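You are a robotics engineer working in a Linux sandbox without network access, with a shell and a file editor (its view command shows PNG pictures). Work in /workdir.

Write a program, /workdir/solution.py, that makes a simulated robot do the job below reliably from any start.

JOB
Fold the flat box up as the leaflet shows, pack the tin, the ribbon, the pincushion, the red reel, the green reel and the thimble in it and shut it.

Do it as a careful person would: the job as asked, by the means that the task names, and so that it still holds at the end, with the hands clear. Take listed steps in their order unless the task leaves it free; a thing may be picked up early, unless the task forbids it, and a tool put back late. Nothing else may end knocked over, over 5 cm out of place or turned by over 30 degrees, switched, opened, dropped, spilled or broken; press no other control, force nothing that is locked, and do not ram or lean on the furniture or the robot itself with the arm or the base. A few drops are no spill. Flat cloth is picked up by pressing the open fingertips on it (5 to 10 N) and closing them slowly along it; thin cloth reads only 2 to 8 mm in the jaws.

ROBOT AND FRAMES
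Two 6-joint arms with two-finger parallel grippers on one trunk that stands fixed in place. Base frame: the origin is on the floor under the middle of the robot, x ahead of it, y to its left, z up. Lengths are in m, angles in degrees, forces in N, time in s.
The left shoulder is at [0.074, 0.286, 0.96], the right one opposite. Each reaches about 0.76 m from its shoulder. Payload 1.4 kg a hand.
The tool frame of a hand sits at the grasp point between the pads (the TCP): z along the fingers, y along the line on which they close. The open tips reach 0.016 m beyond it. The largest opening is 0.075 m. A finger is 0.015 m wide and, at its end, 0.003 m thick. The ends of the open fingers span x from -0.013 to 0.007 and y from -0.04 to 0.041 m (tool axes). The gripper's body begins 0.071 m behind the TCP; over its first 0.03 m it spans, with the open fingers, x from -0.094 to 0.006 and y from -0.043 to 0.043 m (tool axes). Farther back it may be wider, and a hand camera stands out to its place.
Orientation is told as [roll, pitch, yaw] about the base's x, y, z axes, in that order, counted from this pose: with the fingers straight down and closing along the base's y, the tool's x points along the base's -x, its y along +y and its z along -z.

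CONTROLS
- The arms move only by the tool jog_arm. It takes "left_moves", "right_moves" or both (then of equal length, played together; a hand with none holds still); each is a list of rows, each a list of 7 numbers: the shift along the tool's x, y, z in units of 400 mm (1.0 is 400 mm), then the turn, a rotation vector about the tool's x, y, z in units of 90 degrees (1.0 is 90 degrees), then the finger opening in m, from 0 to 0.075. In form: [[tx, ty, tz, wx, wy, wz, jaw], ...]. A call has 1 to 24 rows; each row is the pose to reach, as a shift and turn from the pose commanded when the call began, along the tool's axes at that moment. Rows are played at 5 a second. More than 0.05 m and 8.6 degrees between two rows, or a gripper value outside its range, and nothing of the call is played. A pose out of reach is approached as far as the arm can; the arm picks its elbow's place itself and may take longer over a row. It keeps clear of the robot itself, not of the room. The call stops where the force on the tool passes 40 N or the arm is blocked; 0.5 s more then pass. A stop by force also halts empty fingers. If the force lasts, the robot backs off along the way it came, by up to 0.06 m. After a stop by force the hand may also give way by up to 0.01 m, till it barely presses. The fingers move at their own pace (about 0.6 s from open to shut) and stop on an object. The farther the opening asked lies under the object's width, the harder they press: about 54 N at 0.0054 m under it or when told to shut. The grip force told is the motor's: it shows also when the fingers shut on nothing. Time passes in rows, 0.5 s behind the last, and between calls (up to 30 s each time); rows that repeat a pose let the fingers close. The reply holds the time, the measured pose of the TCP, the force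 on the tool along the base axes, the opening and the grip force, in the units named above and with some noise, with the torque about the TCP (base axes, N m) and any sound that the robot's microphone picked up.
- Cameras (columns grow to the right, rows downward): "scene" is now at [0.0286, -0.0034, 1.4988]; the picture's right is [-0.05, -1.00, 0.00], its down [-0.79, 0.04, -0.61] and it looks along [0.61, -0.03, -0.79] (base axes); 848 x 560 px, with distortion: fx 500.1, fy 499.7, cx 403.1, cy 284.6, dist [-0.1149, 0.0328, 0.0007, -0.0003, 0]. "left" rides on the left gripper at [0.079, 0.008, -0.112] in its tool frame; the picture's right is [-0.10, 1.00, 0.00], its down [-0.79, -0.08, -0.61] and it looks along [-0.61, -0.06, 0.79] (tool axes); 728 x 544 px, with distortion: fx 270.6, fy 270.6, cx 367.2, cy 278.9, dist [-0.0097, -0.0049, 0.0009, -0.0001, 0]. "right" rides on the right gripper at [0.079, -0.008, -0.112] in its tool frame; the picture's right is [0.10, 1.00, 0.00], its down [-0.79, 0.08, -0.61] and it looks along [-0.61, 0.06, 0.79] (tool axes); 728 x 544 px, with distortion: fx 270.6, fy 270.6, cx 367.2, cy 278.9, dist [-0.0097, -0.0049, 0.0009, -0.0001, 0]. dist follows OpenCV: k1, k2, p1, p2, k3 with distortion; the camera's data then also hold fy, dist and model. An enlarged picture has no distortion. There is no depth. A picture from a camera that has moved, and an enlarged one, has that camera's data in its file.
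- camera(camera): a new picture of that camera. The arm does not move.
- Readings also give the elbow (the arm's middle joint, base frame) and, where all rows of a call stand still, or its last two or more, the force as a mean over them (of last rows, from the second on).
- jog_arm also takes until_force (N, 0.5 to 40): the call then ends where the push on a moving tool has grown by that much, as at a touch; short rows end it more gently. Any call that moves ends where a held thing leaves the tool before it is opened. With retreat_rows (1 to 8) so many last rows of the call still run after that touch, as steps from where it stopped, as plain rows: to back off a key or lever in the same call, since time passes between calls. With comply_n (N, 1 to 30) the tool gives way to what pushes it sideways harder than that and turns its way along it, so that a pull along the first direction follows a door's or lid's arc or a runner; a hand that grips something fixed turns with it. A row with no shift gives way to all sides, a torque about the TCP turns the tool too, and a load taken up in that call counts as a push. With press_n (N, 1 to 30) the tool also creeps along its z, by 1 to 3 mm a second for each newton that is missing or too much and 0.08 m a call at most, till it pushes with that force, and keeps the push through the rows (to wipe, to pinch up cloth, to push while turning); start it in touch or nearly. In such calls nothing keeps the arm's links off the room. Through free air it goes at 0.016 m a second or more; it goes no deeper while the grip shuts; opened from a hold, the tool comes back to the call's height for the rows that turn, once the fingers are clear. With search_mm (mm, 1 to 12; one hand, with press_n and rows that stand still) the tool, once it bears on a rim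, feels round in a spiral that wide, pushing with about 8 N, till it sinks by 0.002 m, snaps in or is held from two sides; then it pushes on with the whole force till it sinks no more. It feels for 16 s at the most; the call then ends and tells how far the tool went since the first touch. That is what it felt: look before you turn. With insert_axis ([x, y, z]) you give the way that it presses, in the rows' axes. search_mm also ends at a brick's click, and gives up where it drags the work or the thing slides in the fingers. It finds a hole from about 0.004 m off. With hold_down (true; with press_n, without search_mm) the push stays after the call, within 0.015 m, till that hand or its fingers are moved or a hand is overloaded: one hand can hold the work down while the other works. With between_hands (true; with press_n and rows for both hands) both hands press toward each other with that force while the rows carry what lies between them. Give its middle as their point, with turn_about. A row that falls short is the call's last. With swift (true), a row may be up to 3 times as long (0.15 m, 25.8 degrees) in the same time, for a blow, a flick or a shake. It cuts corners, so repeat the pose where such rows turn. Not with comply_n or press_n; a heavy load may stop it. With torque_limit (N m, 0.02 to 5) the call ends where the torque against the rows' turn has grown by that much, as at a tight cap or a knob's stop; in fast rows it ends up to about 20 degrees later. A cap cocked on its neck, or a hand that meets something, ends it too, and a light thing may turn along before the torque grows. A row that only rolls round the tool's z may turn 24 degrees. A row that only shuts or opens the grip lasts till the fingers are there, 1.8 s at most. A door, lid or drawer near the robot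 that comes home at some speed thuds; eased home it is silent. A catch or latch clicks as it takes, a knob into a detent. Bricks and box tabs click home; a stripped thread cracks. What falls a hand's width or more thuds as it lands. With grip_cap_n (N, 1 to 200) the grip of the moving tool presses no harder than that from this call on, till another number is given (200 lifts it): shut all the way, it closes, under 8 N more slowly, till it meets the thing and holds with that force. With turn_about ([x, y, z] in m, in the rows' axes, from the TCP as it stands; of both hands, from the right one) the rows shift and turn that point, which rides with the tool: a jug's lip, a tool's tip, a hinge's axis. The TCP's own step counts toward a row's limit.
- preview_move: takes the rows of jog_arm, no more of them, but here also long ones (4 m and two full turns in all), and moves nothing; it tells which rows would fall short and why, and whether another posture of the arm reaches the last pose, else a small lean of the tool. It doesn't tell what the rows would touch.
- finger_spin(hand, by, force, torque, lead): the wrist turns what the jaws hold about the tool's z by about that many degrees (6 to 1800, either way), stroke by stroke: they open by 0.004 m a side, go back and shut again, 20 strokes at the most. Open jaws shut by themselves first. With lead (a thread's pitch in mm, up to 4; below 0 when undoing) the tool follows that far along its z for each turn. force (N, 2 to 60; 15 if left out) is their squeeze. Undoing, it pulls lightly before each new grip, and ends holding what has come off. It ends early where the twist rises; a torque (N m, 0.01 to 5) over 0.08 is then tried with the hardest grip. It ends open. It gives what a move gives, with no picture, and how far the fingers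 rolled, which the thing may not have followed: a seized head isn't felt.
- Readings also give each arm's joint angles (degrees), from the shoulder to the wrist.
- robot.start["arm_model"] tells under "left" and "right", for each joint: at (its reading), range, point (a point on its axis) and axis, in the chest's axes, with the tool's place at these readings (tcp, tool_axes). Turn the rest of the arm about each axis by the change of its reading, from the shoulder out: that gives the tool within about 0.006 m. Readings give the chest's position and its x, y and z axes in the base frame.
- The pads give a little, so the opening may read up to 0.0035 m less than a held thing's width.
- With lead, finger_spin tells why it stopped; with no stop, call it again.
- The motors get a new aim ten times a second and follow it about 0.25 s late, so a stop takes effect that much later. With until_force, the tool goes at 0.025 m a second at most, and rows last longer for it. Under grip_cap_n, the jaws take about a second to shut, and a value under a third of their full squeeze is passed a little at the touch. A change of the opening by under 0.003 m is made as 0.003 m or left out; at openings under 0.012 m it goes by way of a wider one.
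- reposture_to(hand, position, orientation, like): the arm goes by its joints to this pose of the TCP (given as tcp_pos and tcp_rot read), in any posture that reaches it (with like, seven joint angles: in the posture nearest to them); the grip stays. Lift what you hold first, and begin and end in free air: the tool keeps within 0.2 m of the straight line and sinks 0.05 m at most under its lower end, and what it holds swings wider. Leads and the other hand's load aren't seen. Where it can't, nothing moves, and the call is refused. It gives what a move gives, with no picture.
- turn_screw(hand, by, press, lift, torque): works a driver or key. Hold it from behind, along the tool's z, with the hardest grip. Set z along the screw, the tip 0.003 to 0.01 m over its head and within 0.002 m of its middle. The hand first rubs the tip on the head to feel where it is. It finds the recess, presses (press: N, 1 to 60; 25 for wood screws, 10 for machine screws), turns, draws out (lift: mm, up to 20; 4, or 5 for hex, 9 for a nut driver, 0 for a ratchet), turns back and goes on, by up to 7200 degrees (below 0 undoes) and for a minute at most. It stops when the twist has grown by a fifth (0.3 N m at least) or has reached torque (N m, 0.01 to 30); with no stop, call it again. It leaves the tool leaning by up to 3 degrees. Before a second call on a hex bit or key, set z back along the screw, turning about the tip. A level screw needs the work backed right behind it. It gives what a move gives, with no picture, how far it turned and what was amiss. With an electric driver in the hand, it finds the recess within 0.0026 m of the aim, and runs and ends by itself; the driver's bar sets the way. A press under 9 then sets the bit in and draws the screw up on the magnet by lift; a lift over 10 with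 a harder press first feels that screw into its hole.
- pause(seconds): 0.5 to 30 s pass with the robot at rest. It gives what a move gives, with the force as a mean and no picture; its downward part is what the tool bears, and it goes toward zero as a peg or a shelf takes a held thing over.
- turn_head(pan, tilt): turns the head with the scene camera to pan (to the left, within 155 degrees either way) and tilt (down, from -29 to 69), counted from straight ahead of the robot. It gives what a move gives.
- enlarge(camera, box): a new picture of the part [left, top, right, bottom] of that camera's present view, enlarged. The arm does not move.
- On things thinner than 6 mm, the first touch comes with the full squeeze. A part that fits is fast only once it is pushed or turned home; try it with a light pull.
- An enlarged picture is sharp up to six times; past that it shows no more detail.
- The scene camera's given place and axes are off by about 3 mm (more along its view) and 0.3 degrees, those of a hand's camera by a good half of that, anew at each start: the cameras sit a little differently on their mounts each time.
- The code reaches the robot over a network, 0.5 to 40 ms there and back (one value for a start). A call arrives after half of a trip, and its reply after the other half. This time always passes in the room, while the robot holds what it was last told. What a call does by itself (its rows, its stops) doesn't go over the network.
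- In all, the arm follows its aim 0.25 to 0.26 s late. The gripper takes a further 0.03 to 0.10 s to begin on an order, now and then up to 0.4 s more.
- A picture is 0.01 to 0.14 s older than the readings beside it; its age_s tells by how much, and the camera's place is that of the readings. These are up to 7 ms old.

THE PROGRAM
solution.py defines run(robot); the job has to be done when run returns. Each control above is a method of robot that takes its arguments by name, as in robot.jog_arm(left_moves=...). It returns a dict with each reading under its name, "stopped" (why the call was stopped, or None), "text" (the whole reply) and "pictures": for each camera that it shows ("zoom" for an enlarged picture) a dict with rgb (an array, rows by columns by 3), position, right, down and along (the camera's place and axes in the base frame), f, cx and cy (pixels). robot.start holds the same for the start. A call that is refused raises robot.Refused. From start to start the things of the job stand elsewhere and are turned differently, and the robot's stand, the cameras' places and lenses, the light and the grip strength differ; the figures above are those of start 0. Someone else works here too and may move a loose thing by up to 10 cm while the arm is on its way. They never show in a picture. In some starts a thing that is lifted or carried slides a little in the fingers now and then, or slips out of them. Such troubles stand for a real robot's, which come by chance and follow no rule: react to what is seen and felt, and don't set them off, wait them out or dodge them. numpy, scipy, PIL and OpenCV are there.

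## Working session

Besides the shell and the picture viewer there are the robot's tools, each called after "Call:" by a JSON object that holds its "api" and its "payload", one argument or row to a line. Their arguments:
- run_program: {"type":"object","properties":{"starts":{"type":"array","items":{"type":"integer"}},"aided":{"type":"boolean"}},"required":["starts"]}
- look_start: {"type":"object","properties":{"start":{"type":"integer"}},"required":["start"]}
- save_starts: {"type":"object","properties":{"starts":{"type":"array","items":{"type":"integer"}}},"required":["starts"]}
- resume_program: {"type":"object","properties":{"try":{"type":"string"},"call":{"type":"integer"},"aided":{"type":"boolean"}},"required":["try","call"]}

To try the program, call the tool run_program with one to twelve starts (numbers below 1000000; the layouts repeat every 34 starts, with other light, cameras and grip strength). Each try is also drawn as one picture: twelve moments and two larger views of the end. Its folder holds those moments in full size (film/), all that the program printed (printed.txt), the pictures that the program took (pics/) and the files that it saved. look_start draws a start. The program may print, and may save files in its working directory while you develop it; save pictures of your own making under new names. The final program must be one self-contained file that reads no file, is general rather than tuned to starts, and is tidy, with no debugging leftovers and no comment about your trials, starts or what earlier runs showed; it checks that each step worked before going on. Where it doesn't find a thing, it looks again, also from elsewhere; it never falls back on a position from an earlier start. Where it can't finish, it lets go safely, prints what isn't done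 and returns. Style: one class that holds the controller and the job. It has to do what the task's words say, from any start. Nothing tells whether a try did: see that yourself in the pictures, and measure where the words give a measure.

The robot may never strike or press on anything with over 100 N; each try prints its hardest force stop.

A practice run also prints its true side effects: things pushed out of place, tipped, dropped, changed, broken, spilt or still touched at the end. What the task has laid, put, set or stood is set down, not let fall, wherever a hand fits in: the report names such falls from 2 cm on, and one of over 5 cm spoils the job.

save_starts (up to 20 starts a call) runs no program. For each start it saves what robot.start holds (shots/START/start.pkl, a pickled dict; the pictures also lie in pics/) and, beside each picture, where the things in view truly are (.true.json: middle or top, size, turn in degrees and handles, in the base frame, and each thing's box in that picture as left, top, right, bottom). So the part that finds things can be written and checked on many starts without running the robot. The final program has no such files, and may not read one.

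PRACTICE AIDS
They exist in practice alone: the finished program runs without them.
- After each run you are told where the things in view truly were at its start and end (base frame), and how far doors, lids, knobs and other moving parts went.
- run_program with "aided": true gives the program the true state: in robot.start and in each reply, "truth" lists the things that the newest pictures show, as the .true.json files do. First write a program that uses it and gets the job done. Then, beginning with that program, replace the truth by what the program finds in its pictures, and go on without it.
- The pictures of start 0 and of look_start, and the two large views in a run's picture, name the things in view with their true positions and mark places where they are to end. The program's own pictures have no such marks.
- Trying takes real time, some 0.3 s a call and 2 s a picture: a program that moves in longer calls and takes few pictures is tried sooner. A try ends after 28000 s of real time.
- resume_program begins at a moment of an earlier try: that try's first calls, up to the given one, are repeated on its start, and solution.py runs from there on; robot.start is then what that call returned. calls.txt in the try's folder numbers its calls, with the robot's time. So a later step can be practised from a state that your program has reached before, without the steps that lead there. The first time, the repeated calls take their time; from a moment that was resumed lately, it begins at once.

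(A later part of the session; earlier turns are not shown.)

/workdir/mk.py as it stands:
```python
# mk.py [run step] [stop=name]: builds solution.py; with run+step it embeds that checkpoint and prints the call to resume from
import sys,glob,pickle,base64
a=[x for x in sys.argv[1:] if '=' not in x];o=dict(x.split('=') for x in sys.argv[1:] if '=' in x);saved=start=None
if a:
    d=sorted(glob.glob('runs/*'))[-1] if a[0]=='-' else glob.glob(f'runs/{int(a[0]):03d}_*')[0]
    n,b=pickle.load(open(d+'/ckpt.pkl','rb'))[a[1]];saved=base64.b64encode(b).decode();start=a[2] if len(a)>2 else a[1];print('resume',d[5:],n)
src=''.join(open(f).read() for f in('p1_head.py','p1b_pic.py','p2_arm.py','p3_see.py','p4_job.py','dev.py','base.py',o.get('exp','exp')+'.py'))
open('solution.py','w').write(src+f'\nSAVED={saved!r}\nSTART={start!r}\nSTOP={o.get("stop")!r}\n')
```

```bash
cd /workdir && ls && wc -l p1_head.py p1b_pic.py p2_arm.py p3_see.py p4_job.py dev.py mk.py dry.py && cat p1_head.py p1b_pic.py
```

```text
base.py
cal0.py
dev.py
dry.py
e2.py
e3.py
ecal.py
exp.py
fold.py
k1.py
lay.py
lib0.py
lib1.py
maps.py
mk.py
mk.sh
model0.py
montage.py
old
p1_head.py
p1b_pic.py
p2_arm.py
p3_see.py
p4_job.py
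pics
pp.sh
runs
s19.py
s19b.py
shots
solution.py
start0
tmp
tr.py
v.py
vt.py
  181 p1_head.py
  109 p1b_pic.py
  259 p2_arm.py
  214 p3_see.py
  239 p4_job.py
   63 dev.py
    8 mk.py
   98 dry.py
 1171 total
"""Folds a flat mailer box, packs six sewing things in it and shuts it. Lengths are in mm."""
from types import SimpleNamespace

import cv2
import numpy as np
from scipy.linalg import block_diag
from scipy.spatial import ConvexHull
from scipy.spatial.transform import Rotation

LEFT, RIGHT, SCENE = 'left', 'right', 'scene'
HANDS = (LEFT, RIGHT)
X, Y, Z = np.eye(3)
ZERO = np.zeros(3)


class Failed(Exception):
    """A step did not have the effect that it should have."""


class Slipped(Failed):
    """What the fingers held has left them."""


def unit(v):
    return np.asarray(v, float) / np.linalg.norm(v)


def sin(degrees):
    return np.sin(np.radians(degrees))


def cos(degrees):
    return np.cos(np.radians(degrees))


def rotation(vector):
    return cv2.Rodrigues(np.asarray(vector, float))[0]


def rotation_vector(matrix):
    return Rotation.from_matrix(matrix).as_rotvec()


def pose(position=ZERO, axes=np.eye(3)):
    result = np.eye(4)
    result[:3, :3], result[:3, 3] = axes, position
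    return result


def shift(x=0, y=0, z=0):
    return pose((x, y, z))


def turn(axis, degrees, point=ZERO):
    """The turn about the line through point."""
    axes = rotation(unit(axis) * np.radians(degrees))
    return pose(point - axes @ point, axes)


def apply(frame, points):
    return np.asarray(points, float) @ frame[:3, :3].T + frame[:3, 3]


def inverse(frame):
    return pose(-frame[:3, 3] @ frame[:3, :3], frame[:3, :3].T)


def blend(a, b, share):
    return pose(a[:3, 3] + share * (b[:3, 3] - a[:3, 3]),
                a[:3, :3] @ rotation(share * rotation_vector(a[:3, :3].T @ b[:3, :3])))


def stages(a, b, length, degrees):
    """How many steps of that length and turn lead from one pose to the other."""
    angle = np.degrees(np.linalg.norm(rotation_vector(a[:3, :3].T @ b[:3, :3])))
    return max(1, int(np.ceil(max(np.linalg.norm(b[:3, 3] - a[:3, 3]) / length, angle / degrees))))


def tool(tip, along, camera):
    """The pose with the fingertips at tip, the fingers pointing along and the camera on the given side."""
    z = unit(along)
    x = unit(camera - z * (z @ camera))
    return pose(tip, np.c_[x, np.cross(z, x), z])


def leaning(toward, degrees):
    """Straight down, tipped so that the fingers point that many degrees toward a level direction."""
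    return unit(toward) * sin(degrees) - Z * cos(degrees)


def key(target, jaw=None, force=ZERO, moment=ZERO, rows=1):
    """A point of a path: fingertip pose, opening, and the force and moment that the hand exerts there."""
    return target, jaw, np.r_[force, moment].astype(float), rows


def bulge(axes, direction, height=0):
    """How far the shut fingers stand out from the middle of their tips in a direction, up to a height above it."""
    corners = np.array([(x, y, 0) for x in (7.5, -7.5) for y in (2.5, -2.5)]) @ axes.T
    edges = np.array([(x, y, -1) for x in (0, -0.95) for y in (0.29, -0.29)]) @ axes.T
    lengths = np.clip((height - corners[:, 2]) / np.maximum(edges[:, 2], 0.1), 0, 70) if height else np.zeros(4)
    return max((corners @ direction).max(), ((corners + edges * lengths[:, None]) @ direction).max())


def ramp(x, *pairs):
    """The value at x of the broken line through x0, y0, x1, y1 and so on."""
    return np.interp(x, pairs[::2], pairs[1::2])


def swung(out, angle):
    """The direction along a panel that stands at the angle, and the direction in which it folds on."""
    return out * cos(angle) + Z * sin(angle), Z * cos(angle) - out * sin(angle)


# The arms.
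MOVING = [0, 1, 3, 4, 5, 6]                                # the joints of a reading that exist
STIFFNESS = np.array([80e3, 80e3, 80e3, 10e3, 10e3, 10e3])   # N mm per radian
FRICTION = np.radians([0.22, 1.35, 1.0, 0.8, 0.75, 0.85])    # how far a joint trails its command
MOST_STRAIN = np.radians(16.5)                             # a joint that trails more counts as blocked
TIP = shift(-3, 0, 12.5)                                   # between the fingertips, in the tool frame
DOWN = np.diag([-1.0, 1, -1])                              # the tool's axes at roll, pitch and yaw 0
OPEN = 75
PARK = {LEFT: tool((300, 520, 900), leaning((1, 1, 0), 15), -X - Y),
        RIGHT: tool((300, -400, 900), leaning((1, 0, 0), 15), -X)}

# The blank: where its creases lie, and how wide the panels are.
SIDE, WALL, EAR, CARD = 86.5, 53.5, 63.3, 3
FRONT, BACK, LID, FLAP, WING = -66.5, 66.5, 119.6, 243.1, 82


def mirrored(half):
    return half + [(-x, y) for x, y in half[::-1]]


def blank():
    """Each panel: its parent, a point of its crease, the way outward from that, and its outline when flat."""
    panels = {
        'base': (None, ZERO, X, mirrored([(SIDE, FRONT), (SIDE, BACK)])),
        'front': ('base', FRONT * Y, -Y, mirrored([(SIDE, FRONT), (88, -71.5), (88, -119.5)])),
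        'top': ('front', -119.5 * Y, -Y, mirrored([(84, -119.5), (84, -126.3)])),
        'inner': ('top', -126.3 * Y, -Y, mirrored([(83.5, -126.3), (81.2, -177), (66, -177), (62.8, -180),
                                                   (32.8, -180), (28.5, -177)])),
        'back': ('base', BACK * Y, Y, mirrored([(87, BACK), (87, LID)])),
        'lid': ('back', LID * Y, Y, mirrored([(83, LID), (83, FLAP)])),
        'flap': ('lid', FLAP * Y, Y, mirrored([(77.3, FLAP), (65.5, 287.7)]))}
    for sign, name in ((1, 'far'), (-1, 'near')):
        def outline(points, along=1):
            return [(sign * x, along * y) for x, y in points]
        panels[name + ' side'] = ('base', sign * SIDE * X, sign * X,
                                  outline([(SIDE, -63.5), (140, -63.5), (140, 63.5), (SIDE, 63.5)]))
        panels[name + ' wing'] = ('lid', sign * WING * X, sign * X, outline([
            (WING, 126.3), (92, 128.3), (100, 133.5), (109, 143.5), (118.5, 158), (127.6, 176), (127.6, 218.7), (WING, 237.5)]))
        for along, end in ((1, ' back ear'), (-1, ' front ear')):
            panels[name + end] = (name + ' side', along * EAR * Y, along * Y,
                                  outline([(90, EAR), (138.2, EAR), (138.2, 103), (128, 123), (90, 123)], along))
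    return panels


PANELS = blank()


def folded(angles):
    """How each panel is moved from where it lies flat, with the creases at these angles."""
    frames = {}
    for name, (parent, point, out, _) in PANELS.items():
        fold = turn(np.cross(out, Z), angles.get(name, 0), point + Z * CARD / 2)
        frames[name] = frames[parent] @ fold if parent else fold
    return frames


def one_finger(tip, out, lean, jaw, force, tilt=0, rows=1, camera=Y):
    """The key at which the outer of the open fingers exerts a force with its tip. The fingers point inward
    by lean and away from the camera's side by tilt."""
    hand = turn(np.cross(Z, out), lean) @ turn(np.cross(camera, Z), -tilt) @ tool(ZERO, -Z, camera)
    middle = tip - hand[:3, 1] * np.sign(hand[:3, 1] @ out) * jaw / 2
    return key(shift(*middle) @ hand, jaw, force, np.cross(tip - middle, force), rows)


def nudge(y, z, lean, force=ZERO, rows=1):
    """The key at which shut fingers that point toward the front by lean push on the middle of the lid."""
    return key(shift(0, y, z) @ turn(X, -lean) @ tool(ZERO, -Z, -X), 0, force, rows=rows)



def slab(outline):
    """Points along a panel's edges, the edges' directions, and the planes that bound the panel."""
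    corners = np.c_[outline, np.zeros(len(outline))]
    points, directions = [], []
    for a, b in zip(corners, np.roll(corners, 1, 0)):
        count = int(np.linalg.norm(b - a) / 5)
        points += [a + (b - a) * (k + 0.5) / count + Z * z for k in range(count) for z in (0, CARD)]
        directions += [unit(b - a)] * 2 * count
    planes = ConvexHull(np.vstack([corners, corners + Z * CARD])).equations
    return np.array(points), np.array(directions), np.unique(planes.round(5), axis=0)


def carried(name):
    """The panel and all that hang on it."""
    return [name] + [other for child, panel in PANELS.items() if panel[0] == name for other in carried(child)]


SLABS = {name: slab(panel[3]) for name, panel in PANELS.items()}
CREASES = list(PANELS)[1:]
OWNERS = np.concatenate([[name] * len(SLABS[name][0]) for name in PANELS])


def covered(frames, eye, rays):
    """Which of the rays from the eye meet one of these panels."""
    result = np.zeros(len(rays), bool)
    for name, frame in frames.items():
        planes = SLABS[name][2] @ inverse(frame)
        slopes = planes[:, :3] @ rays.T + 1e-12
        lengths = -(planes @ np.r_[eye, 1])[:, None] / slopes
        result |= np.where(slopes < 0, lengths, 0).max(0) < np.where(slopes > 0, lengths, np.inf).min(0)
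    return result


# What is estimated from pictures, in mm and degrees: the joints' offsets, the errors of the cameras' mounts,
# the box's place and turn, and the creases' angles.
OFFSETS = {LEFT: slice(0, 6), RIGHT: slice(6, 12)}
MOUNTS = {LEFT: slice(12, 18), RIGHT: slice(18, 24), SCENE: slice(24, 30)}
PLACE, ANGLES = slice(30, 34), slice(34, 34 + len(CREASES))
DOUBT = np.r_[[2, 1.2, 1.2, 2, 1.5, 3] * 2, [0.9, 0.9, 2.5, 0.15, 0.15, 0.15] * 2, 3, 3, 6, 0.3, 0.3, 0.3,
              50, 50, 1.5, 10, [0.3] * len(CREASES)]
WOBBLE = np.array([1.2, 1.2, 1.2, 0.25, 0.25, 0.25])        # what is off anew in each picture
TABLE = 740


def small(motion):
    return pose(motion[:3], rotation(np.radians(motion[3:])))


def pixels(view, points):
    """Where points of the camera's frame lie in the picture."""
    depth = np.maximum(points[..., 2], 1)
    x, y = points[..., 0] / depth, points[..., 1] / depth
    k1, k2, p1, p2, k3 = view.lens
    r = np.minimum(x * x + y * y, 3)
    scale = 1 + r * (k1 + r * (k2 + r * k3)) + 2 * (p1 * y + p2 * x)
    return np.stack([x * scale + p2 * r, y * scale + p1 * r], -1) * view.focal + view.centre


def sample(image, at):
    return cv2.remap(image, np.clip(at, -9, 9999).astype(np.float32), None, cv2.INTER_LINEAR)


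def tints(rgb):
    """The smoothed picture, and each pixel's warmth and greenness."""
    smooth = cv2.GaussianBlur(rgb.astype(np.float32), (0, 0), 1) + 2
    red, green, blue = np.log(smooth).transpose(2, 0, 1)
    return smooth, np.dstack([red - blue, green - (red + blue) / 2])


def table_tint(rgb):
    """The tint of the bluest large area."""
    smooth, tint = tints(rgb)
    tint = tint[smooth.max(2) > 45]
    warmth = np.percentile(tint[:, 0], 5)
    for _ in range(3):
        warmth, greenness = np.median(tint[np.abs(tint[:, 0] - warmth) < 0.12], axis=0)
    return np.array([warmth, greenness])


def colours(rgb, table):
    """Each pixel's tint relative to the table, what speaks for card (1) or table (-1), and a contrast
    that steps up from table to card."""
    smooth, tint = tints(rgb)
    tint -= table
    plain = (np.abs(tint[..., 1]) < 0.22) & (smooth.max(2) > 22)
    evidence = plain * (1.0 * (np.abs(tint[..., 0] - 0.95) < 0.33) - (np.abs(tint[..., 0]) < 0.2))
    contrast = smooth[..., 0] - np.exp(table[0] + 0.42) * smooth[..., 2]
    return tint, evidence.astype(np.float32), contrast.astype(np.float32)


def grid(centre, reach, step):
    """Points of a level square; x grows with the column and y with the row."""
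    x, y = np.meshgrid(*[np.arange(-(reach // step), reach // step + 1) * step] * 2)
    return centre + np.dstack([x, y, 0 * x])


def thing(radius, height, shown, middle, warmth, greenness):
    """A round thing. The part of it whose tint lies in these ranges has the radius shown and its middle that high."""
    return SimpleNamespace(radius=radius, height=height, shown=shown, middle=middle, tints=np.transpose([warmth, greenness]))


THINGS = {'tin': thing(24, 20, 24, 10, (-3, -0.3), (-0.5, 0.1)),
          'pincushion': thing(23, 28, 21, 18, (0.4, 1.15), (-0.8, -0.24)),
          'ribbon': thing(23, 20, 23, 11, (1.2, 4), (0.22, 2)),
          'red reel': thing(16, 30, 16, 16, (1.12, 4), (-2, -0.38)),
          'green reel': thing(16, 30, 16, 16, (-1, 0.65), (0.33, 2)),
          'thimble': thing(10, 23, 7, 20, (0.22, 0.6), (-0.12, 0.12))}
```

```bash
cd /workdir && cat p2_arm.py
```

```text
class BoxPacker:
    """Controller, vision and job. Paths are given in the frame self.box: its origin is on the table
    under the middle of the box's base, x runs along the front wall and y toward the lid."""

    def __init__(self, robot):
        self.robot = robot
        self.state = dict(robot.start)
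        self.belief, self.spread = np.zeros(len(DOUBT)), np.diag(DOUBT ** 2)
        self.belief[PLACE] = 420, 160, TABLE, 0
        self.adopt(self.belief)
        self.chain, self.tints = {}, {}
        self.goal, self.sent, self.jaw = {}, {}, {}
        self.load, self.bias, self.lead, self.strain = {}, {}, {}, {}
        chest = pose(np.multiply(self.state['chest position'], 1000), np.transpose(self.state['chest axes']))
        for hand in HANDS:
            model = robot.start['arm_model'][hand]
            axes = np.array(model['axis'])[MOVING] @ chest[:3, :3].T
            end = Rotation.from_matrix(np.transpose(model['tool_axes'])).as_matrix()
            self.chain[hand] = dict(
                zero=np.radians(model['at'])[MOVING], limits=np.radians(model['range'])[MOVING].T,
                points=apply(chest, np.array(model['point'])[MOVING] * 1000),
                axes=axes / np.linalg.norm(axes, axis=1)[:, None],
                tip=chest @ pose(np.multiply(model['tcp'], 1000), end) @ TIP)
            self.jaw[hand] = self.width(hand)

    # ---------------------------------------------------------------- readings and kinematics

    def call(self, name, **arguments):
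        reply = getattr(self.robot, name)(**arguments)
        self.state.update(reply)
        return reply

    def width(self, hand):
        return self.state[hand + '_grip_width'] * 1000

    def forward(self, hand, joints):
        """The fingertip pose and its Jacobian at these joint angles."""
        chain, frame, points, axes = self.chain[hand], np.eye(4), [], []
        for point, axis, angle in zip(chain['points'], chain['axes'], joints - chain['zero']):
            points.append(apply(frame, point))
            axes.append(frame[:3, :3] @ axis)
            step = rotation(axis * angle)
            frame = frame @ pose(point - step @ point, step)
        frame = frame @ chain['tip']
        return frame, np.vstack([np.cross(axes, frame[:3, 3] - points).T, np.transpose(axes)])

    def solve(self, hand, target, joints, offset=None, firm=200):
        """The readings nearest to joints that put the fingertips at target (base frame), within
        the joints' ranges, and the miss that remains; firm is the mm that a radian counts for."""
        offset = self.offset[hand] if offset is None else offset
        low, high = self.chain[hand]['limits'] + np.radians([[2, 2, 10, 1, 5, 2], [-2, -2, -5, -1, -5, -2]])
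        weights = np.array([1, 1, 1, firm, firm, firm])
        joints = np.clip(joints, low, high)
        for _ in range(40):
            frame, jacobian = self.forward(hand, joints + offset)
            miss = weights * np.r_[target[:3, 3] - frame[:3, 3], rotation_vector(target[:3, :3] @ frame[:3, :3].T)]
            jacobian = jacobian * weights[:, None]
            for _ in range(2):
                step = np.linalg.solve(jacobian.T @ jacobian + 10 * np.eye(6), jacobian.T @ miss)
                jacobian[:, ((joints <= low) & (step < 0)) | ((joints >= high) & (step > 0))] = 0
            if np.abs(step).max() < 2e-5:
                break
            joints = np.clip(joints + step * min(1, 0.4 / np.abs(step).max()), low, high)
        return joints, np.abs(miss).max()

    def posture(self, hand, target, firm=200):
        """As solve, from a plain elbow-up posture whose roll suits the target."""
        chain = self.chain[hand]
        away = target[:3, 3] - 200 * target[:3, 2] - chain['points'][0]
        heading = np.arctan2(away[1], away[0])
        joints = np.r_[heading * np.sign(chain['axes'][0][2]), np.radians([35, 85, 50, 90, 0])]
        camera = self.forward(hand, joints)[0][:3, :3].T @ target[:3, 0]
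        joints[5] = -np.arctan2(camera[1], camera[0]) * np.sign(-chain['axes'][5] @ chain['tip'][:3, 2])
        return self.solve(hand, target, joints, firm=firm)

    def reaches(self, hand, *targets):
        return all(self.posture(hand, self.box @ target)[1] < 0.5 for target in targets)

    def joints(self, hand):
        """The joint readings, sharpened by the finer reading of the tool's pose."""
        axes = Rotation.from_euler('xyz', self.state[hand + '_tcp_rot'], degrees=True).as_matrix() @ DOWN
        read = pose(np.multiply(self.state[hand + '_tcp_pos'], 1000), axes) @ TIP
        joints = np.radians(self.state[hand + '_joint angles'])[MOVING]
        frame, jacobian = self.forward(hand, joints)
        miss = np.r_[read[:3, 3] - frame[:3, 3], rotation_vector(axes @ frame[:3, :3].T)]
        weights = np.array([1, 1, 1, 200, 200, 200])
        jacobian = jacobian * weights[:, None]
        return joints + np.linalg.solve(jacobian.T @ jacobian + 1e3 * np.eye(6), jacobian.T @ (miss * weights))

    def where(self, hand):
        """The measured fingertip pose."""
        return inverse(self.box) @ self.forward(hand, self.joints(hand) + self.offset[hand])[0]

    def aim(self, hand):
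        """The fingertip pose last asked for."""
        return inverse(self.box) @ self.forward(hand, self.goal[hand] + self.offset[hand])[0]

    def compliance(self, hand, direction):
        """How far the fingertips give for each newton along a direction."""
        levers = self.forward(hand, self.goal[hand])[1][:3].T @ self.box[:3, :3] @ direction
        return levers @ (levers / STIFFNESS)

    # ---------------------------------------------------------------- motion

    def restate(self, hand):
        """States the last command anew as an absolute pose, as rows only count from the one before."""
        angles = Rotation.from_matrix(self.sent[hand][:3, :3] @ DOWN).as_euler('xyz', degrees=True)
        self.call('reposture_to', hand=hand, position=(self.sent[hand][:3, 3] / 1000).tolist(),
                  orientation=angles.tolist(), like=self.state[hand + '_joint angles'])

    def relax(self, hand):
        """Makes the command equal to where the arm stands."""
        self.goal[hand] = np.radians(self.state[hand + '_joint angles'])[MOVING]
        self.sent[hand] = self.forward(hand, self.goal[hand])[0] @ inverse(TIP)
        for store in (self.load, self.bias, self.lead, self.strain):
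            store[hand] = np.zeros(6)
        self.restate(hand)

    def commands(self, hand, joints, load):
        """The tool pose to send so that the soft joints come to rest at joints while exerting load."""
        strain = self.forward(hand, joints)[1].T @ load / STIFFNESS + self.bias[hand]
        strain *= min(1, MOST_STRAIN / max(np.abs(strain).max(), 1e-9))
        change = 10 * (joints - self.goal[hand]) + strain - self.strain[hand]
        self.lead[hand] = np.clip(self.lead[hand] + np.clip(change, -0.025, 0.025), -FRICTION, FRICTION)
        self.goal[hand], self.strain[hand], self.load[hand] = joints, strain, load
        low, high = self.chain[hand]['limits'] + np.radians([[0.5, 0.5, 4, 0.3, 1, 0.5], [-0.5, -0.5, -1, -0.3, -1, -0.5]])
        return self.forward(hand, np.clip(joints + strain + self.lead[hand], low, high))[0] @ inverse(TIP)

    def play(self, plans, **options):
        """Plays, for one hand or both, rows of (joints, opening, load in the base frame)."""
        rows = {hand: [] for hand in plans}
        last = {hand: self.sent[hand] for hand in plans}
        for i in range(max(map(len, plans.values()))):
            now = {hand: plan[min(i, len(plan) - 1)] for hand, plan in plans.items()}
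            targets = {hand: self.commands(hand, joints, load) for hand, (joints, _, load) in now.items()}
            count = max(stages(last[hand], targets[hand], 48, 8.3) for hand in plans)
            for hand in plans:
                self.jaw[hand] = float(np.clip(now[hand][1], 0, OPEN))
                rows[hand] += [(blend(last[hand], targets[hand], (k + 1) / count), self.jaw[hand]) for k in range(count)]
            last = targets
        for first in range(0, len(rows[hand]), 24):
            moves = {}
            for hand in plans:
                part = rows[hand][first:first + 24]
                steps = [inverse(self.sent[hand]) @ target for target, _ in part]
                moves[hand + '_moves'] = [
                    np.r_[step[:3, 3] / 400, rotation_vector(step[:3, :3]) / (np.pi / 2), jaw / 1000].tolist()
                    for step, (_, jaw) in zip(steps, part)]
                self.sent[hand] = part[-1][0]
            preview = self.call('preview_move', **moves)['text']
            stopped = preview if 'fall short' in preview else self.call('jog_arm', **moves, **options)['stopped']
            if stopped:
                for hand in plans:
                    self.relax(hand)
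                raise (Slipped if 'left the tool' in stopped else Failed)(f'the arm was stopped: {stopped}')

    def plan(self, hand, keys, pace=16):
        """Rows along straight lines through the keys."""
        joints, jaw, load = self.goal[hand], self.jaw[hand], self.load[hand]
        start, rows = self.box @ self.aim(hand), []
        for target, next_jaw, next_load, least in keys:
            target = self.box @ target
            next_jaw = jaw if next_jaw is None else next_jaw
            next_load = (next_load.reshape(2, 3) @ self.box[:3, :3].T).ravel()
            count = max(least, stages(start, target, pace, pace / 4))
            for share in np.linspace(0, 1, count + 1)[1:]:
                joints, miss = self.solve(hand, blend(start, target, share), joints)
                if miss > 8:
                    raise Failed(f'the {hand} hand cannot reach {target[:3, 3].round()}')
                rows.append((joints, jaw + share * (next_jaw - jaw), load + share * (next_load - load)))
            start, jaw, load = target, next_jaw, next_load
        return rows

    def move(self, hand, *keys, pace=16, rest=1, **options):
        rows = self.plan(hand, keys, pace)
        self.play({hand: rows + rows[-1:] * rest}, **options)

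    def together(self, left, right, rest=2):
        """Moves both hands through their keys, which lie so close that each takes the rows it asks for."""
        plans = {hand: self.plan(hand, keys, 48) for hand, keys in zip(HANDS, (left, right))}
        self.play({hand: rows + rows[-1:] * rest for hand, rows in plans.items()})

    def correct(self, hand, gain=0.8):
        """Adds what the arm lags behind its aim to the commands that follow."""
        most = np.radians([3, 4, 4, 12, 12, 8])
        self.bias[hand] = np.clip(self.bias[hand] + gain * (self.goal[hand] - self.joints(hand)), -most, most)

    def settle(self, hand, tolerance=1.5):
        """Brings the fingertips, in free air, to their aim."""
        for _ in range(3):
            if np.linalg.norm((self.where(hand) - self.aim(hand))[:3, 3]) < tolerance:
                return
            self.correct(hand, 1)
            self.play({hand: [(self.goal[hand], self.jaw[hand], self.load[hand])] * 3})

    def track(self, hand, keys, stride=3, **options):
        """Moves through the keys against a load that is only roughly known."""
        for first in range(0, len(keys), stride):
            self.move(hand, *keys[first:first + stride], **options)
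            self.correct(hand)

    def grip(self, hand, jaw, cap=200):
        """Sets the opening with the hand at rest and tells the width that results."""
        self.play({hand: [(self.goal[hand], jaw, self.load[hand])] * 3}, grip_cap_n=cap)
        return self.width(hand)

    def unload(self, hand):
        """Eases off all force."""
        bias, load = self.bias[hand], self.load[hand]
        if bias.any() or load.any():
            jacobian = self.forward(hand, self.goal[hand])[1]
            self.load[hand] = load + np.linalg.lstsq(jacobian.T, bias * STIFFNESS, rcond=1e-5)[0]
            self.bias[hand] = np.zeros(6)
            self.move(hand, key(self.aim(hand), rows=3), rest=0)

    def travel(self, hand, target, jaw=None, height=110):
        """Goes up to the height, over, and down to the target."""
        self.unload(hand)
        start, target = self.box @ self.aim(hand), self.box @ target
        final, miss = self.posture(hand, target)
        if miss > 8:
            raise Failed(f'the {hand} hand cannot reach {target[:3, 3].round()}')
        level = max(self.box[2, 3] + height, min(start[2, 3], target[2, 3]))
        columns = []
        for frame, joints in ((start, self.goal[hand]), (target, final)):
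            rise = max(0, level - frame[2, 3])
            columns.append([joints])
            for z in np.linspace(0, rise, int(np.ceil(rise / 25)) + 1)[1:]:
                columns[-1].append(self.solve(hand, shift(z=z) @ frame, columns[-1][-1], firm=30)[0])
        first, last = columns[0][-1], columns[1][-1]
        ends = [self.forward(hand, joints + self.offset[hand])[0] for joints in (first, last)]
        count = max(stages(*ends, 36, 360), int(np.degrees(np.abs(last - first).max()) / 6) + 1)
        over = []
        for share in np.linspace(0, 1, count + 1)[1:-1]:
            joints = first + share * (last - first)
            frame = self.forward(hand, joints + self.offset[hand])[0]
            frame[2, 3] = ends[0][2, 3] + share * (ends[1][2, 3] - ends[0][2, 3])
            over.append(self.solve(hand, frame, joints, firm=30)[0])
        jaw = self.jaw[hand] if jaw is None else jaw
        rows = [(joints, self.jaw[hand], np.zeros(6)) for joints in columns[0]]
        rows += [(joints, jaw, np.zeros(6)) for joints in over + columns[1][:0:-1]]
        if len(columns[1]) > 1:
            self.play({hand: rows + rows[-1:]})
            self.verify(hand)
            rows = []
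        self.play({hand: rows + [(final, jaw, np.zeros(6))] * 3})

    def verify(self, hand):
        """Makes sure that a hand in free air is about where it was sent."""
        for _ in range(2):
            if np.linalg.norm((self.where(hand) - self.aim(hand))[:3, 3]) < 16:
                return
            self.restate(hand)
        raise Failed(f'the {hand} hand fell short')

    def park(self, hand, height=110):
        self.travel(hand, inverse(self.box) @ PARK[hand], height=height)
```

```bash
cd /workdir && cat p3_see.py
```

```text
    # ---------------------------------------------------------------- seeing the box

    def adopt(self, belief):
        self.belief = belief
        self.offset = {hand: np.radians(belief[OFFSETS[hand]]) for hand in HANDS}
        self.box = shift(*belief[PLACE][:3]) @ turn(Z, belief[PLACE][3])
        self.angles = dict(zip(CREASES, belief[ANGLES]))

    def suppose(self, index, value, doubt):
        """Puts a new guess in the place of an estimate."""
        self.belief[index] = value
        self.spread[index] = self.spread[:, index] = 0
        self.spread[index, index] = doubt ** 2
        self.adopt(self.belief)

    def view(self, camera, picture):
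        read = pose(np.multiply(picture['position'], 1000),
                    Rotation.from_matrix(np.c_[picture['right'], picture['down'], picture['along']]).as_matrix())
        view = SimpleNamespace(camera=camera, wobble=np.zeros(6), rgb=picture['rgb'],
                               lens=np.array(picture.get('dist', np.zeros(5))),
                               focal=np.array([picture['f'], picture.get('fy', picture['f'])]),
                               centre=np.array([picture['cx'], picture['cy']]))
        view.joints = self.joints(camera) if camera in HANDS else None
        view.carrier = self.forward(camera, view.joints)[0] if camera in HANDS else pose(read[:3, 3])
        view.mount = inverse(view.carrier) @ read
        if camera not in self.tints:
            self.tints[camera] = table_tint(view.rgb)
        view.tint, view.evidence, view.contrast = colours(view.rgb, self.tints[camera])
        return view

    def look(self, camera):
        return self.view(camera, self.call('camera', camera=camera)['pictures'][camera])

    def close_up(self, corner, opposite):
        """An enlarged picture of the space between two points of the base frame."""
        points = np.array(np.meshgrid(*zip(corner, opposite))).reshape(3, -1).T
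        at = self.seen_at(self.overview, points)
        box = np.clip([at.min(0), at.max(0)], 0, self.overview.rgb.shape[1::-1]).ravel()
        return self.view(SCENE, self.call('enlarge', camera=SCENE, box=box.tolist())['pictures']['zoom'])

    def eye(self, view):
        """The camera's true pose in the base frame, the pose of what carries it, and that one's Jacobian."""
        carrier, jacobian = view.carrier, None
        if view.camera in HANDS:
            carrier, jacobian = self.forward(view.camera, view.joints + self.offset[view.camera])
        return carrier @ small(view.wobble) @ view.mount @ small(self.belief[MOUNTS[view.camera]]), carrier, jacobian

    def panels(self, **angles):
        return {name: self.box @ frame for name, frame in folded({**self.angles, **angles}).items()}

    def seen_at(self, view, points):
        """Where points of the base frame lie in the picture."""
        return pixels(view, apply(inverse(self.eye(view)[0]), points))

    def search(self, view, reach, turns):
        """Finds the box within reach and these turns of where it was, by its shape as seen on the table."""
        eye, step, half = self.eye(view)[0][:3, 3], 3, 110
        seen = sample(view.evidence, self.seen_at(view, apply(self.box, grid(ZERO, half * step + reach, step))))
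        shape = covered(self.panels(), eye, apply(self.box, grid(ZERO, half * step, step)).reshape(-1, 3) - eye)
        shape = shape.reshape(2 * half + 1, -1).astype(np.float32)
        found = []
        for angle in turns:
            turned = cv2.warpAffine(shape, cv2.getRotationMatrix2D((half, half), -float(angle), 1), shape.shape)
            _, score, _, corner = cv2.minMaxLoc(cv2.matchTemplate(seen, turned, cv2.TM_CCORR))
            found.append((score / shape.sum(), angle, np.subtract(corner, reach // step) * step))
        score, angle, offset = max(found, key=lambda entry: entry[0])
        if score < 0.2:
            raise Failed('the box is not in the picture')
        yaw = (self.belief[PLACE][3] + angle + 180) % 360 - 180
        self.belief[PLACE] = *apply(self.box, np.r_[offset, 0]), yaw
        self.adopt(self.belief)

    def scan(self, views, name, angles):
        """Tries a crease at these angles and takes the one that explains the pictures best."""
        scores, moving = np.zeros(len(angles)), carried(name)
        trials = [self.panels(**{name: angle}) for angle in angles]
        for view in views:
            eye = self.eye(view)[0]
            rows, columns = 3 * np.array(np.nonzero(view.evidence[::3, ::3]))
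            flat = cv2.undistortPoints(((np.c_[columns, rows] - view.centre) / view.focal)[:, None], np.eye(3), view.lens)
            rays = np.c_[flat[:, 0], np.ones(len(rows))] @ eye[:3, :3].T
            swept = pixels(view, np.vstack([apply(inverse(eye) @ frames[other], SLABS[other][0])
                                            for frames in trials for other in moving]))
            near = np.all((np.c_[columns, rows] > swept.min(0)) & (np.c_[columns, rows] < swept.max(0)), axis=1)
            near[near] = ~covered({other: frame for other, frame in trials[0].items() if other not in moving},
                                  eye[:3, 3], rays[near])
            rays, evidence = rays[near], view.evidence[rows[near], columns[near]]
            scores += [evidence[covered({other: frames[other] for other in moving}, eye[:3, 3], rays)].sum()
                       for frames in trials]
        best = angles[np.argmax(scores - 0.15 * np.abs(angles - self.angles[name]))]
        self.suppose(ANGLES.start + CREASES.index(name), best, 10)

    def edges(self, view, span):
        """How far the box's outline against the table lies from where it is expected, at many points, and
        how that changes with the estimates and with the picture's wobble."""
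        eye, carrier, jacobian = self.eye(view)
        frames, origin = self.panels(), eye[:3, 3]
        points = np.vstack([apply(frames[name], SLABS[name][0]) for name in PANELS])
        normals = np.cross(np.vstack([SLABS[name][1] @ frames[name][:3, :3].T for name in PANELS]), points - origin)
        normals /= np.linalg.norm(normals, axis=1)[:, None]
        ahead, behind = [covered(frames, origin, points + side * normals - origin) for side in (0.3, -0.3)]
        normals[ahead] *= -1
        keep = (ahead != behind) & ~covered(frames, origin, points + 5 * normals - origin)
        points, normals, owners = points[keep], normals[keep], OWNERS[keep]
        steps = np.arange(-span - 3, span + 3.1, 0.5)
        size = np.linalg.norm(points - origin, axis=1) / view.focal[0]
        at = pixels(view, apply(inverse(eye), points[:, None] + (size[:, None] * steps)[..., None] * normals[:, None]))
        contrast, evidence = sample(view.contrast, at), sample(view.evidence, at)
        strength = (contrast[:, 4:-8] - contrast[:, 8:-4]) * np.exp(-0.5 * (steps[6:-6] / span) ** 2 * (span > 5))
        strength *= (np.maximum(evidence[:, :-12], evidence[:, 3:-9]) > 0.5) & (evidence[:, 12:] < -0.5)
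        keep = strength.max(1) > 0
        misses = (steps[6:-6][strength.argmax(1)] * size)[keep]
        points, normals, owners = points[keep], normals[keep], owners[keep]

        def levers(frame):
            return np.c_[normals @ frame[:3, :3], np.radians(np.cross(points - frame[:3, 3], normals) @ frame[:3, :3])]
        rows = np.zeros((len(points), len(self.belief)))
        rows[:, MOUNTS[view.camera]] = -levers(eye)
        if view.camera in HANDS:
            rows[:, OFFSETS[view.camera]] = -levers(pose(carrier[:3, 3])) @ np.vstack([np.radians(jacobian[:3]), jacobian[3:]])
        rows[:, PLACE] = levers(pose(self.box[:3, 3]))[:, [0, 1, 2, 5]]
        for index, name in enumerate(CREASES, ANGLES.start):
            _, point, out, _ = PANELS[name]
            lever = levers(frames[name] @ shift(*point + Z * CARD / 2))[:, 3:] @ np.cross(out, Z)
            rows[:, index] = lever * np.isin(owners, carried(name))
        view.debug = at[:, len(steps) // 2], keep, misses
        return misses, rows, -levers(carrier)

    def fit(self, views, spans=(24, 14, 8, 4, 4)):
        """Updates all estimates from the pictures. Tells how many points of the outline agree with each."""
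        count = len(self.belief)
        known = block_diag(np.linalg.inv(self.spread), np.diag(np.tile(WOBBLE, len(views)) ** -2))
        first, moved = self.belief.copy(), np.zeros(len(known))
        for view in views:
            view.wobble = np.zeros(6)
        for span in spans:
            misses, rows, wobbles = zip(*[self.edges(view, span) for view in views])
            rows, all_misses = np.c_[np.vstack(rows), block_diag(*wobbles)], np.concatenate(misses)
            step = np.zeros(len(known))
            for width in np.geomspace(span, span / 5, 8):
                weighted = rows.T * (0.7 / (1 + ((all_misses - rows @ step) / width) ** 2) ** 2 * (4 / span) ** 2)
                information = known + weighted @ rows
                step = np.linalg.solve(information, weighted @ all_misses - known @ moved)
            moved += step
            self.adopt(first + moved[:count])
            for view, wobble in zip(views, moved[count:].reshape(-1, 6)):
                view.wobble = wobble
        self.spread = np.linalg.inv(information)[:count, :count]
        return [int((np.abs(miss) < 1.5).sum()) for miss in misses]

    def survey(self, *hands, reach=111, **ranges):
        """Measures where the box is and how its creases stand, from the head and these hands; the named
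        creases may lie anywhere in their ranges."""
        middle = apply(self.box, (0, 50, 0))
        views = [self.close_up(middle - (250, 330, 0), middle + (250, 330, 60))] + [self.look(hand) for hand in hands]
        self.search(views[0], reach, np.arange(-21, 22, 3))
        self.spread[PLACE, PLACE] += np.diag([10, 10, 0, 4]) ** 2
        self.spread[ANGLES, ANGLES] += np.diag([4 if angle > 5 else 1 for angle in self.angles.values()]) ** 2
        for name, (low, high) in ranges.items():
            self.scan(views, name, np.arange(low, high, 3))
        if sum(self.fit(views)) < 60:
            raise Failed('the box does not look as it should')
        return views

    # ---------------------------------------------------------------- seeing the table and the things

    def measure_table(self):
        """Finds the table's free top, its near edge and the foot of the leaflet's stand."""
        self.cells = grid(np.array([500, 100, TABLE]), 450, 5)
        eye = self.eye(self.overview)[0][:3, 3]
        top = sample(self.overview.evidence, self.seen_at(self.overview, self.cells)) < -0.5
        top |= covered(self.panels(), eye, self.cells.reshape(-1, 3) - eye).reshape(top.shape)
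        top = cv2.morphologyEx(np.pad(top, 12).astype(np.uint8), cv2.MORPH_CLOSE, np.ones((17, 17)))[12:-12, 12:-12]
        x, y = self.cells[0, :, 0], self.cells[:, 0, 1]
        self.edge = np.percentile(x[top[(y > -80) & (y < 400)].argmax(1)], 80) + 8
        beyond = (top[(y > 60) & (y < 480)] == 0) & (x > self.edge + 200) | (x == x[-1])
        self.leaflet = np.percentile(x[beyond.argmax(1)], 3)
        self.room = cv2.distanceTransform(top * (x > self.edge).astype(np.uint8), cv2.DIST_L2, 5) * 5

    def space(self, points):
        """How far points of the base frame are from the rim of the table's free top."""
        column, row = np.clip(np.rint((points - self.cells[0, 0])[..., :2] / 5), 0, len(self.room) - 1).astype(int).T
        return self.room[row, column]

    def spot(self, view, name, centre, reach):
        """Where the thing stands within reach of centre, or None."""
        item, step = THINGS[name], 1.5
        points = grid(np.r_[centre[:2], self.box[2, 3] + item.middle], reach + 50, step)
        at = self.seen_at(view, points)
        tint, light = sample(view.tint, at), sample(view.rgb, at).max(2)
        ground = np.abs(sample(view.evidence, at)) > 0.5
        own = np.all((tint > item.tints[0]) & (tint < item.tints[1]), axis=2) & (light > 20)
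        if name == 'thimble':
            own &= light > 0.45 * np.median(light[ground] if ground.any() else light)
        own = cv2.morphologyEx(own.astype(np.uint8), cv2.MORPH_OPEN, np.ones((3, 3)))
        _, labels, stats, _ = cv2.connectedComponentsWithStats(cv2.morphologyEx(own, cv2.MORPH_CLOSE, np.ones((3, 3))))
        found = []
        for label in np.flatnonzero(stats[1:, cv2.CC_STAT_AREA] * step ** 2 > item.shown ** 2) + 1:
            hull = cv2.convexHull(cv2.findNonZero((labels == label).astype(np.uint8)))
            moments = cv2.moments(hull)
            place = points[0, 0] + np.array([moments['m10'], moments['m01'], 0]) * step / moments['m00']
            slant = unit(place - self.eye(view)[0][:3, 3])
            expected = item.shown * (np.pi * item.shown - 4 * (item.height - item.middle) * np.hypot(*slant[:2]) / slant[2])
            filled = cv2.fillConvexPoly(np.zeros_like(own), hull, 1)
            around = cv2.dilate(filled, np.ones((15, 15))) > cv2.dilate(filled, np.ones((7, 7)))
            size = filled.sum() * step ** 2 / expected
            score = min(size, 1 / size) * min(1, 1.3 * own[filled > 0].mean())
            if name == 'thimble':
                score *= ground[around].mean() * min(1, 0.5 * filled.sum() / cv2.minEnclosingCircle(hull)[1] ** 2)
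            if score > 0.25 and np.abs(place - centre)[:2].max() < reach and self.space(place) > 0:
                found.append((score, place - Z * item.middle))
        return max(found, key=lambda entry: entry[0])[1] if found else None
```

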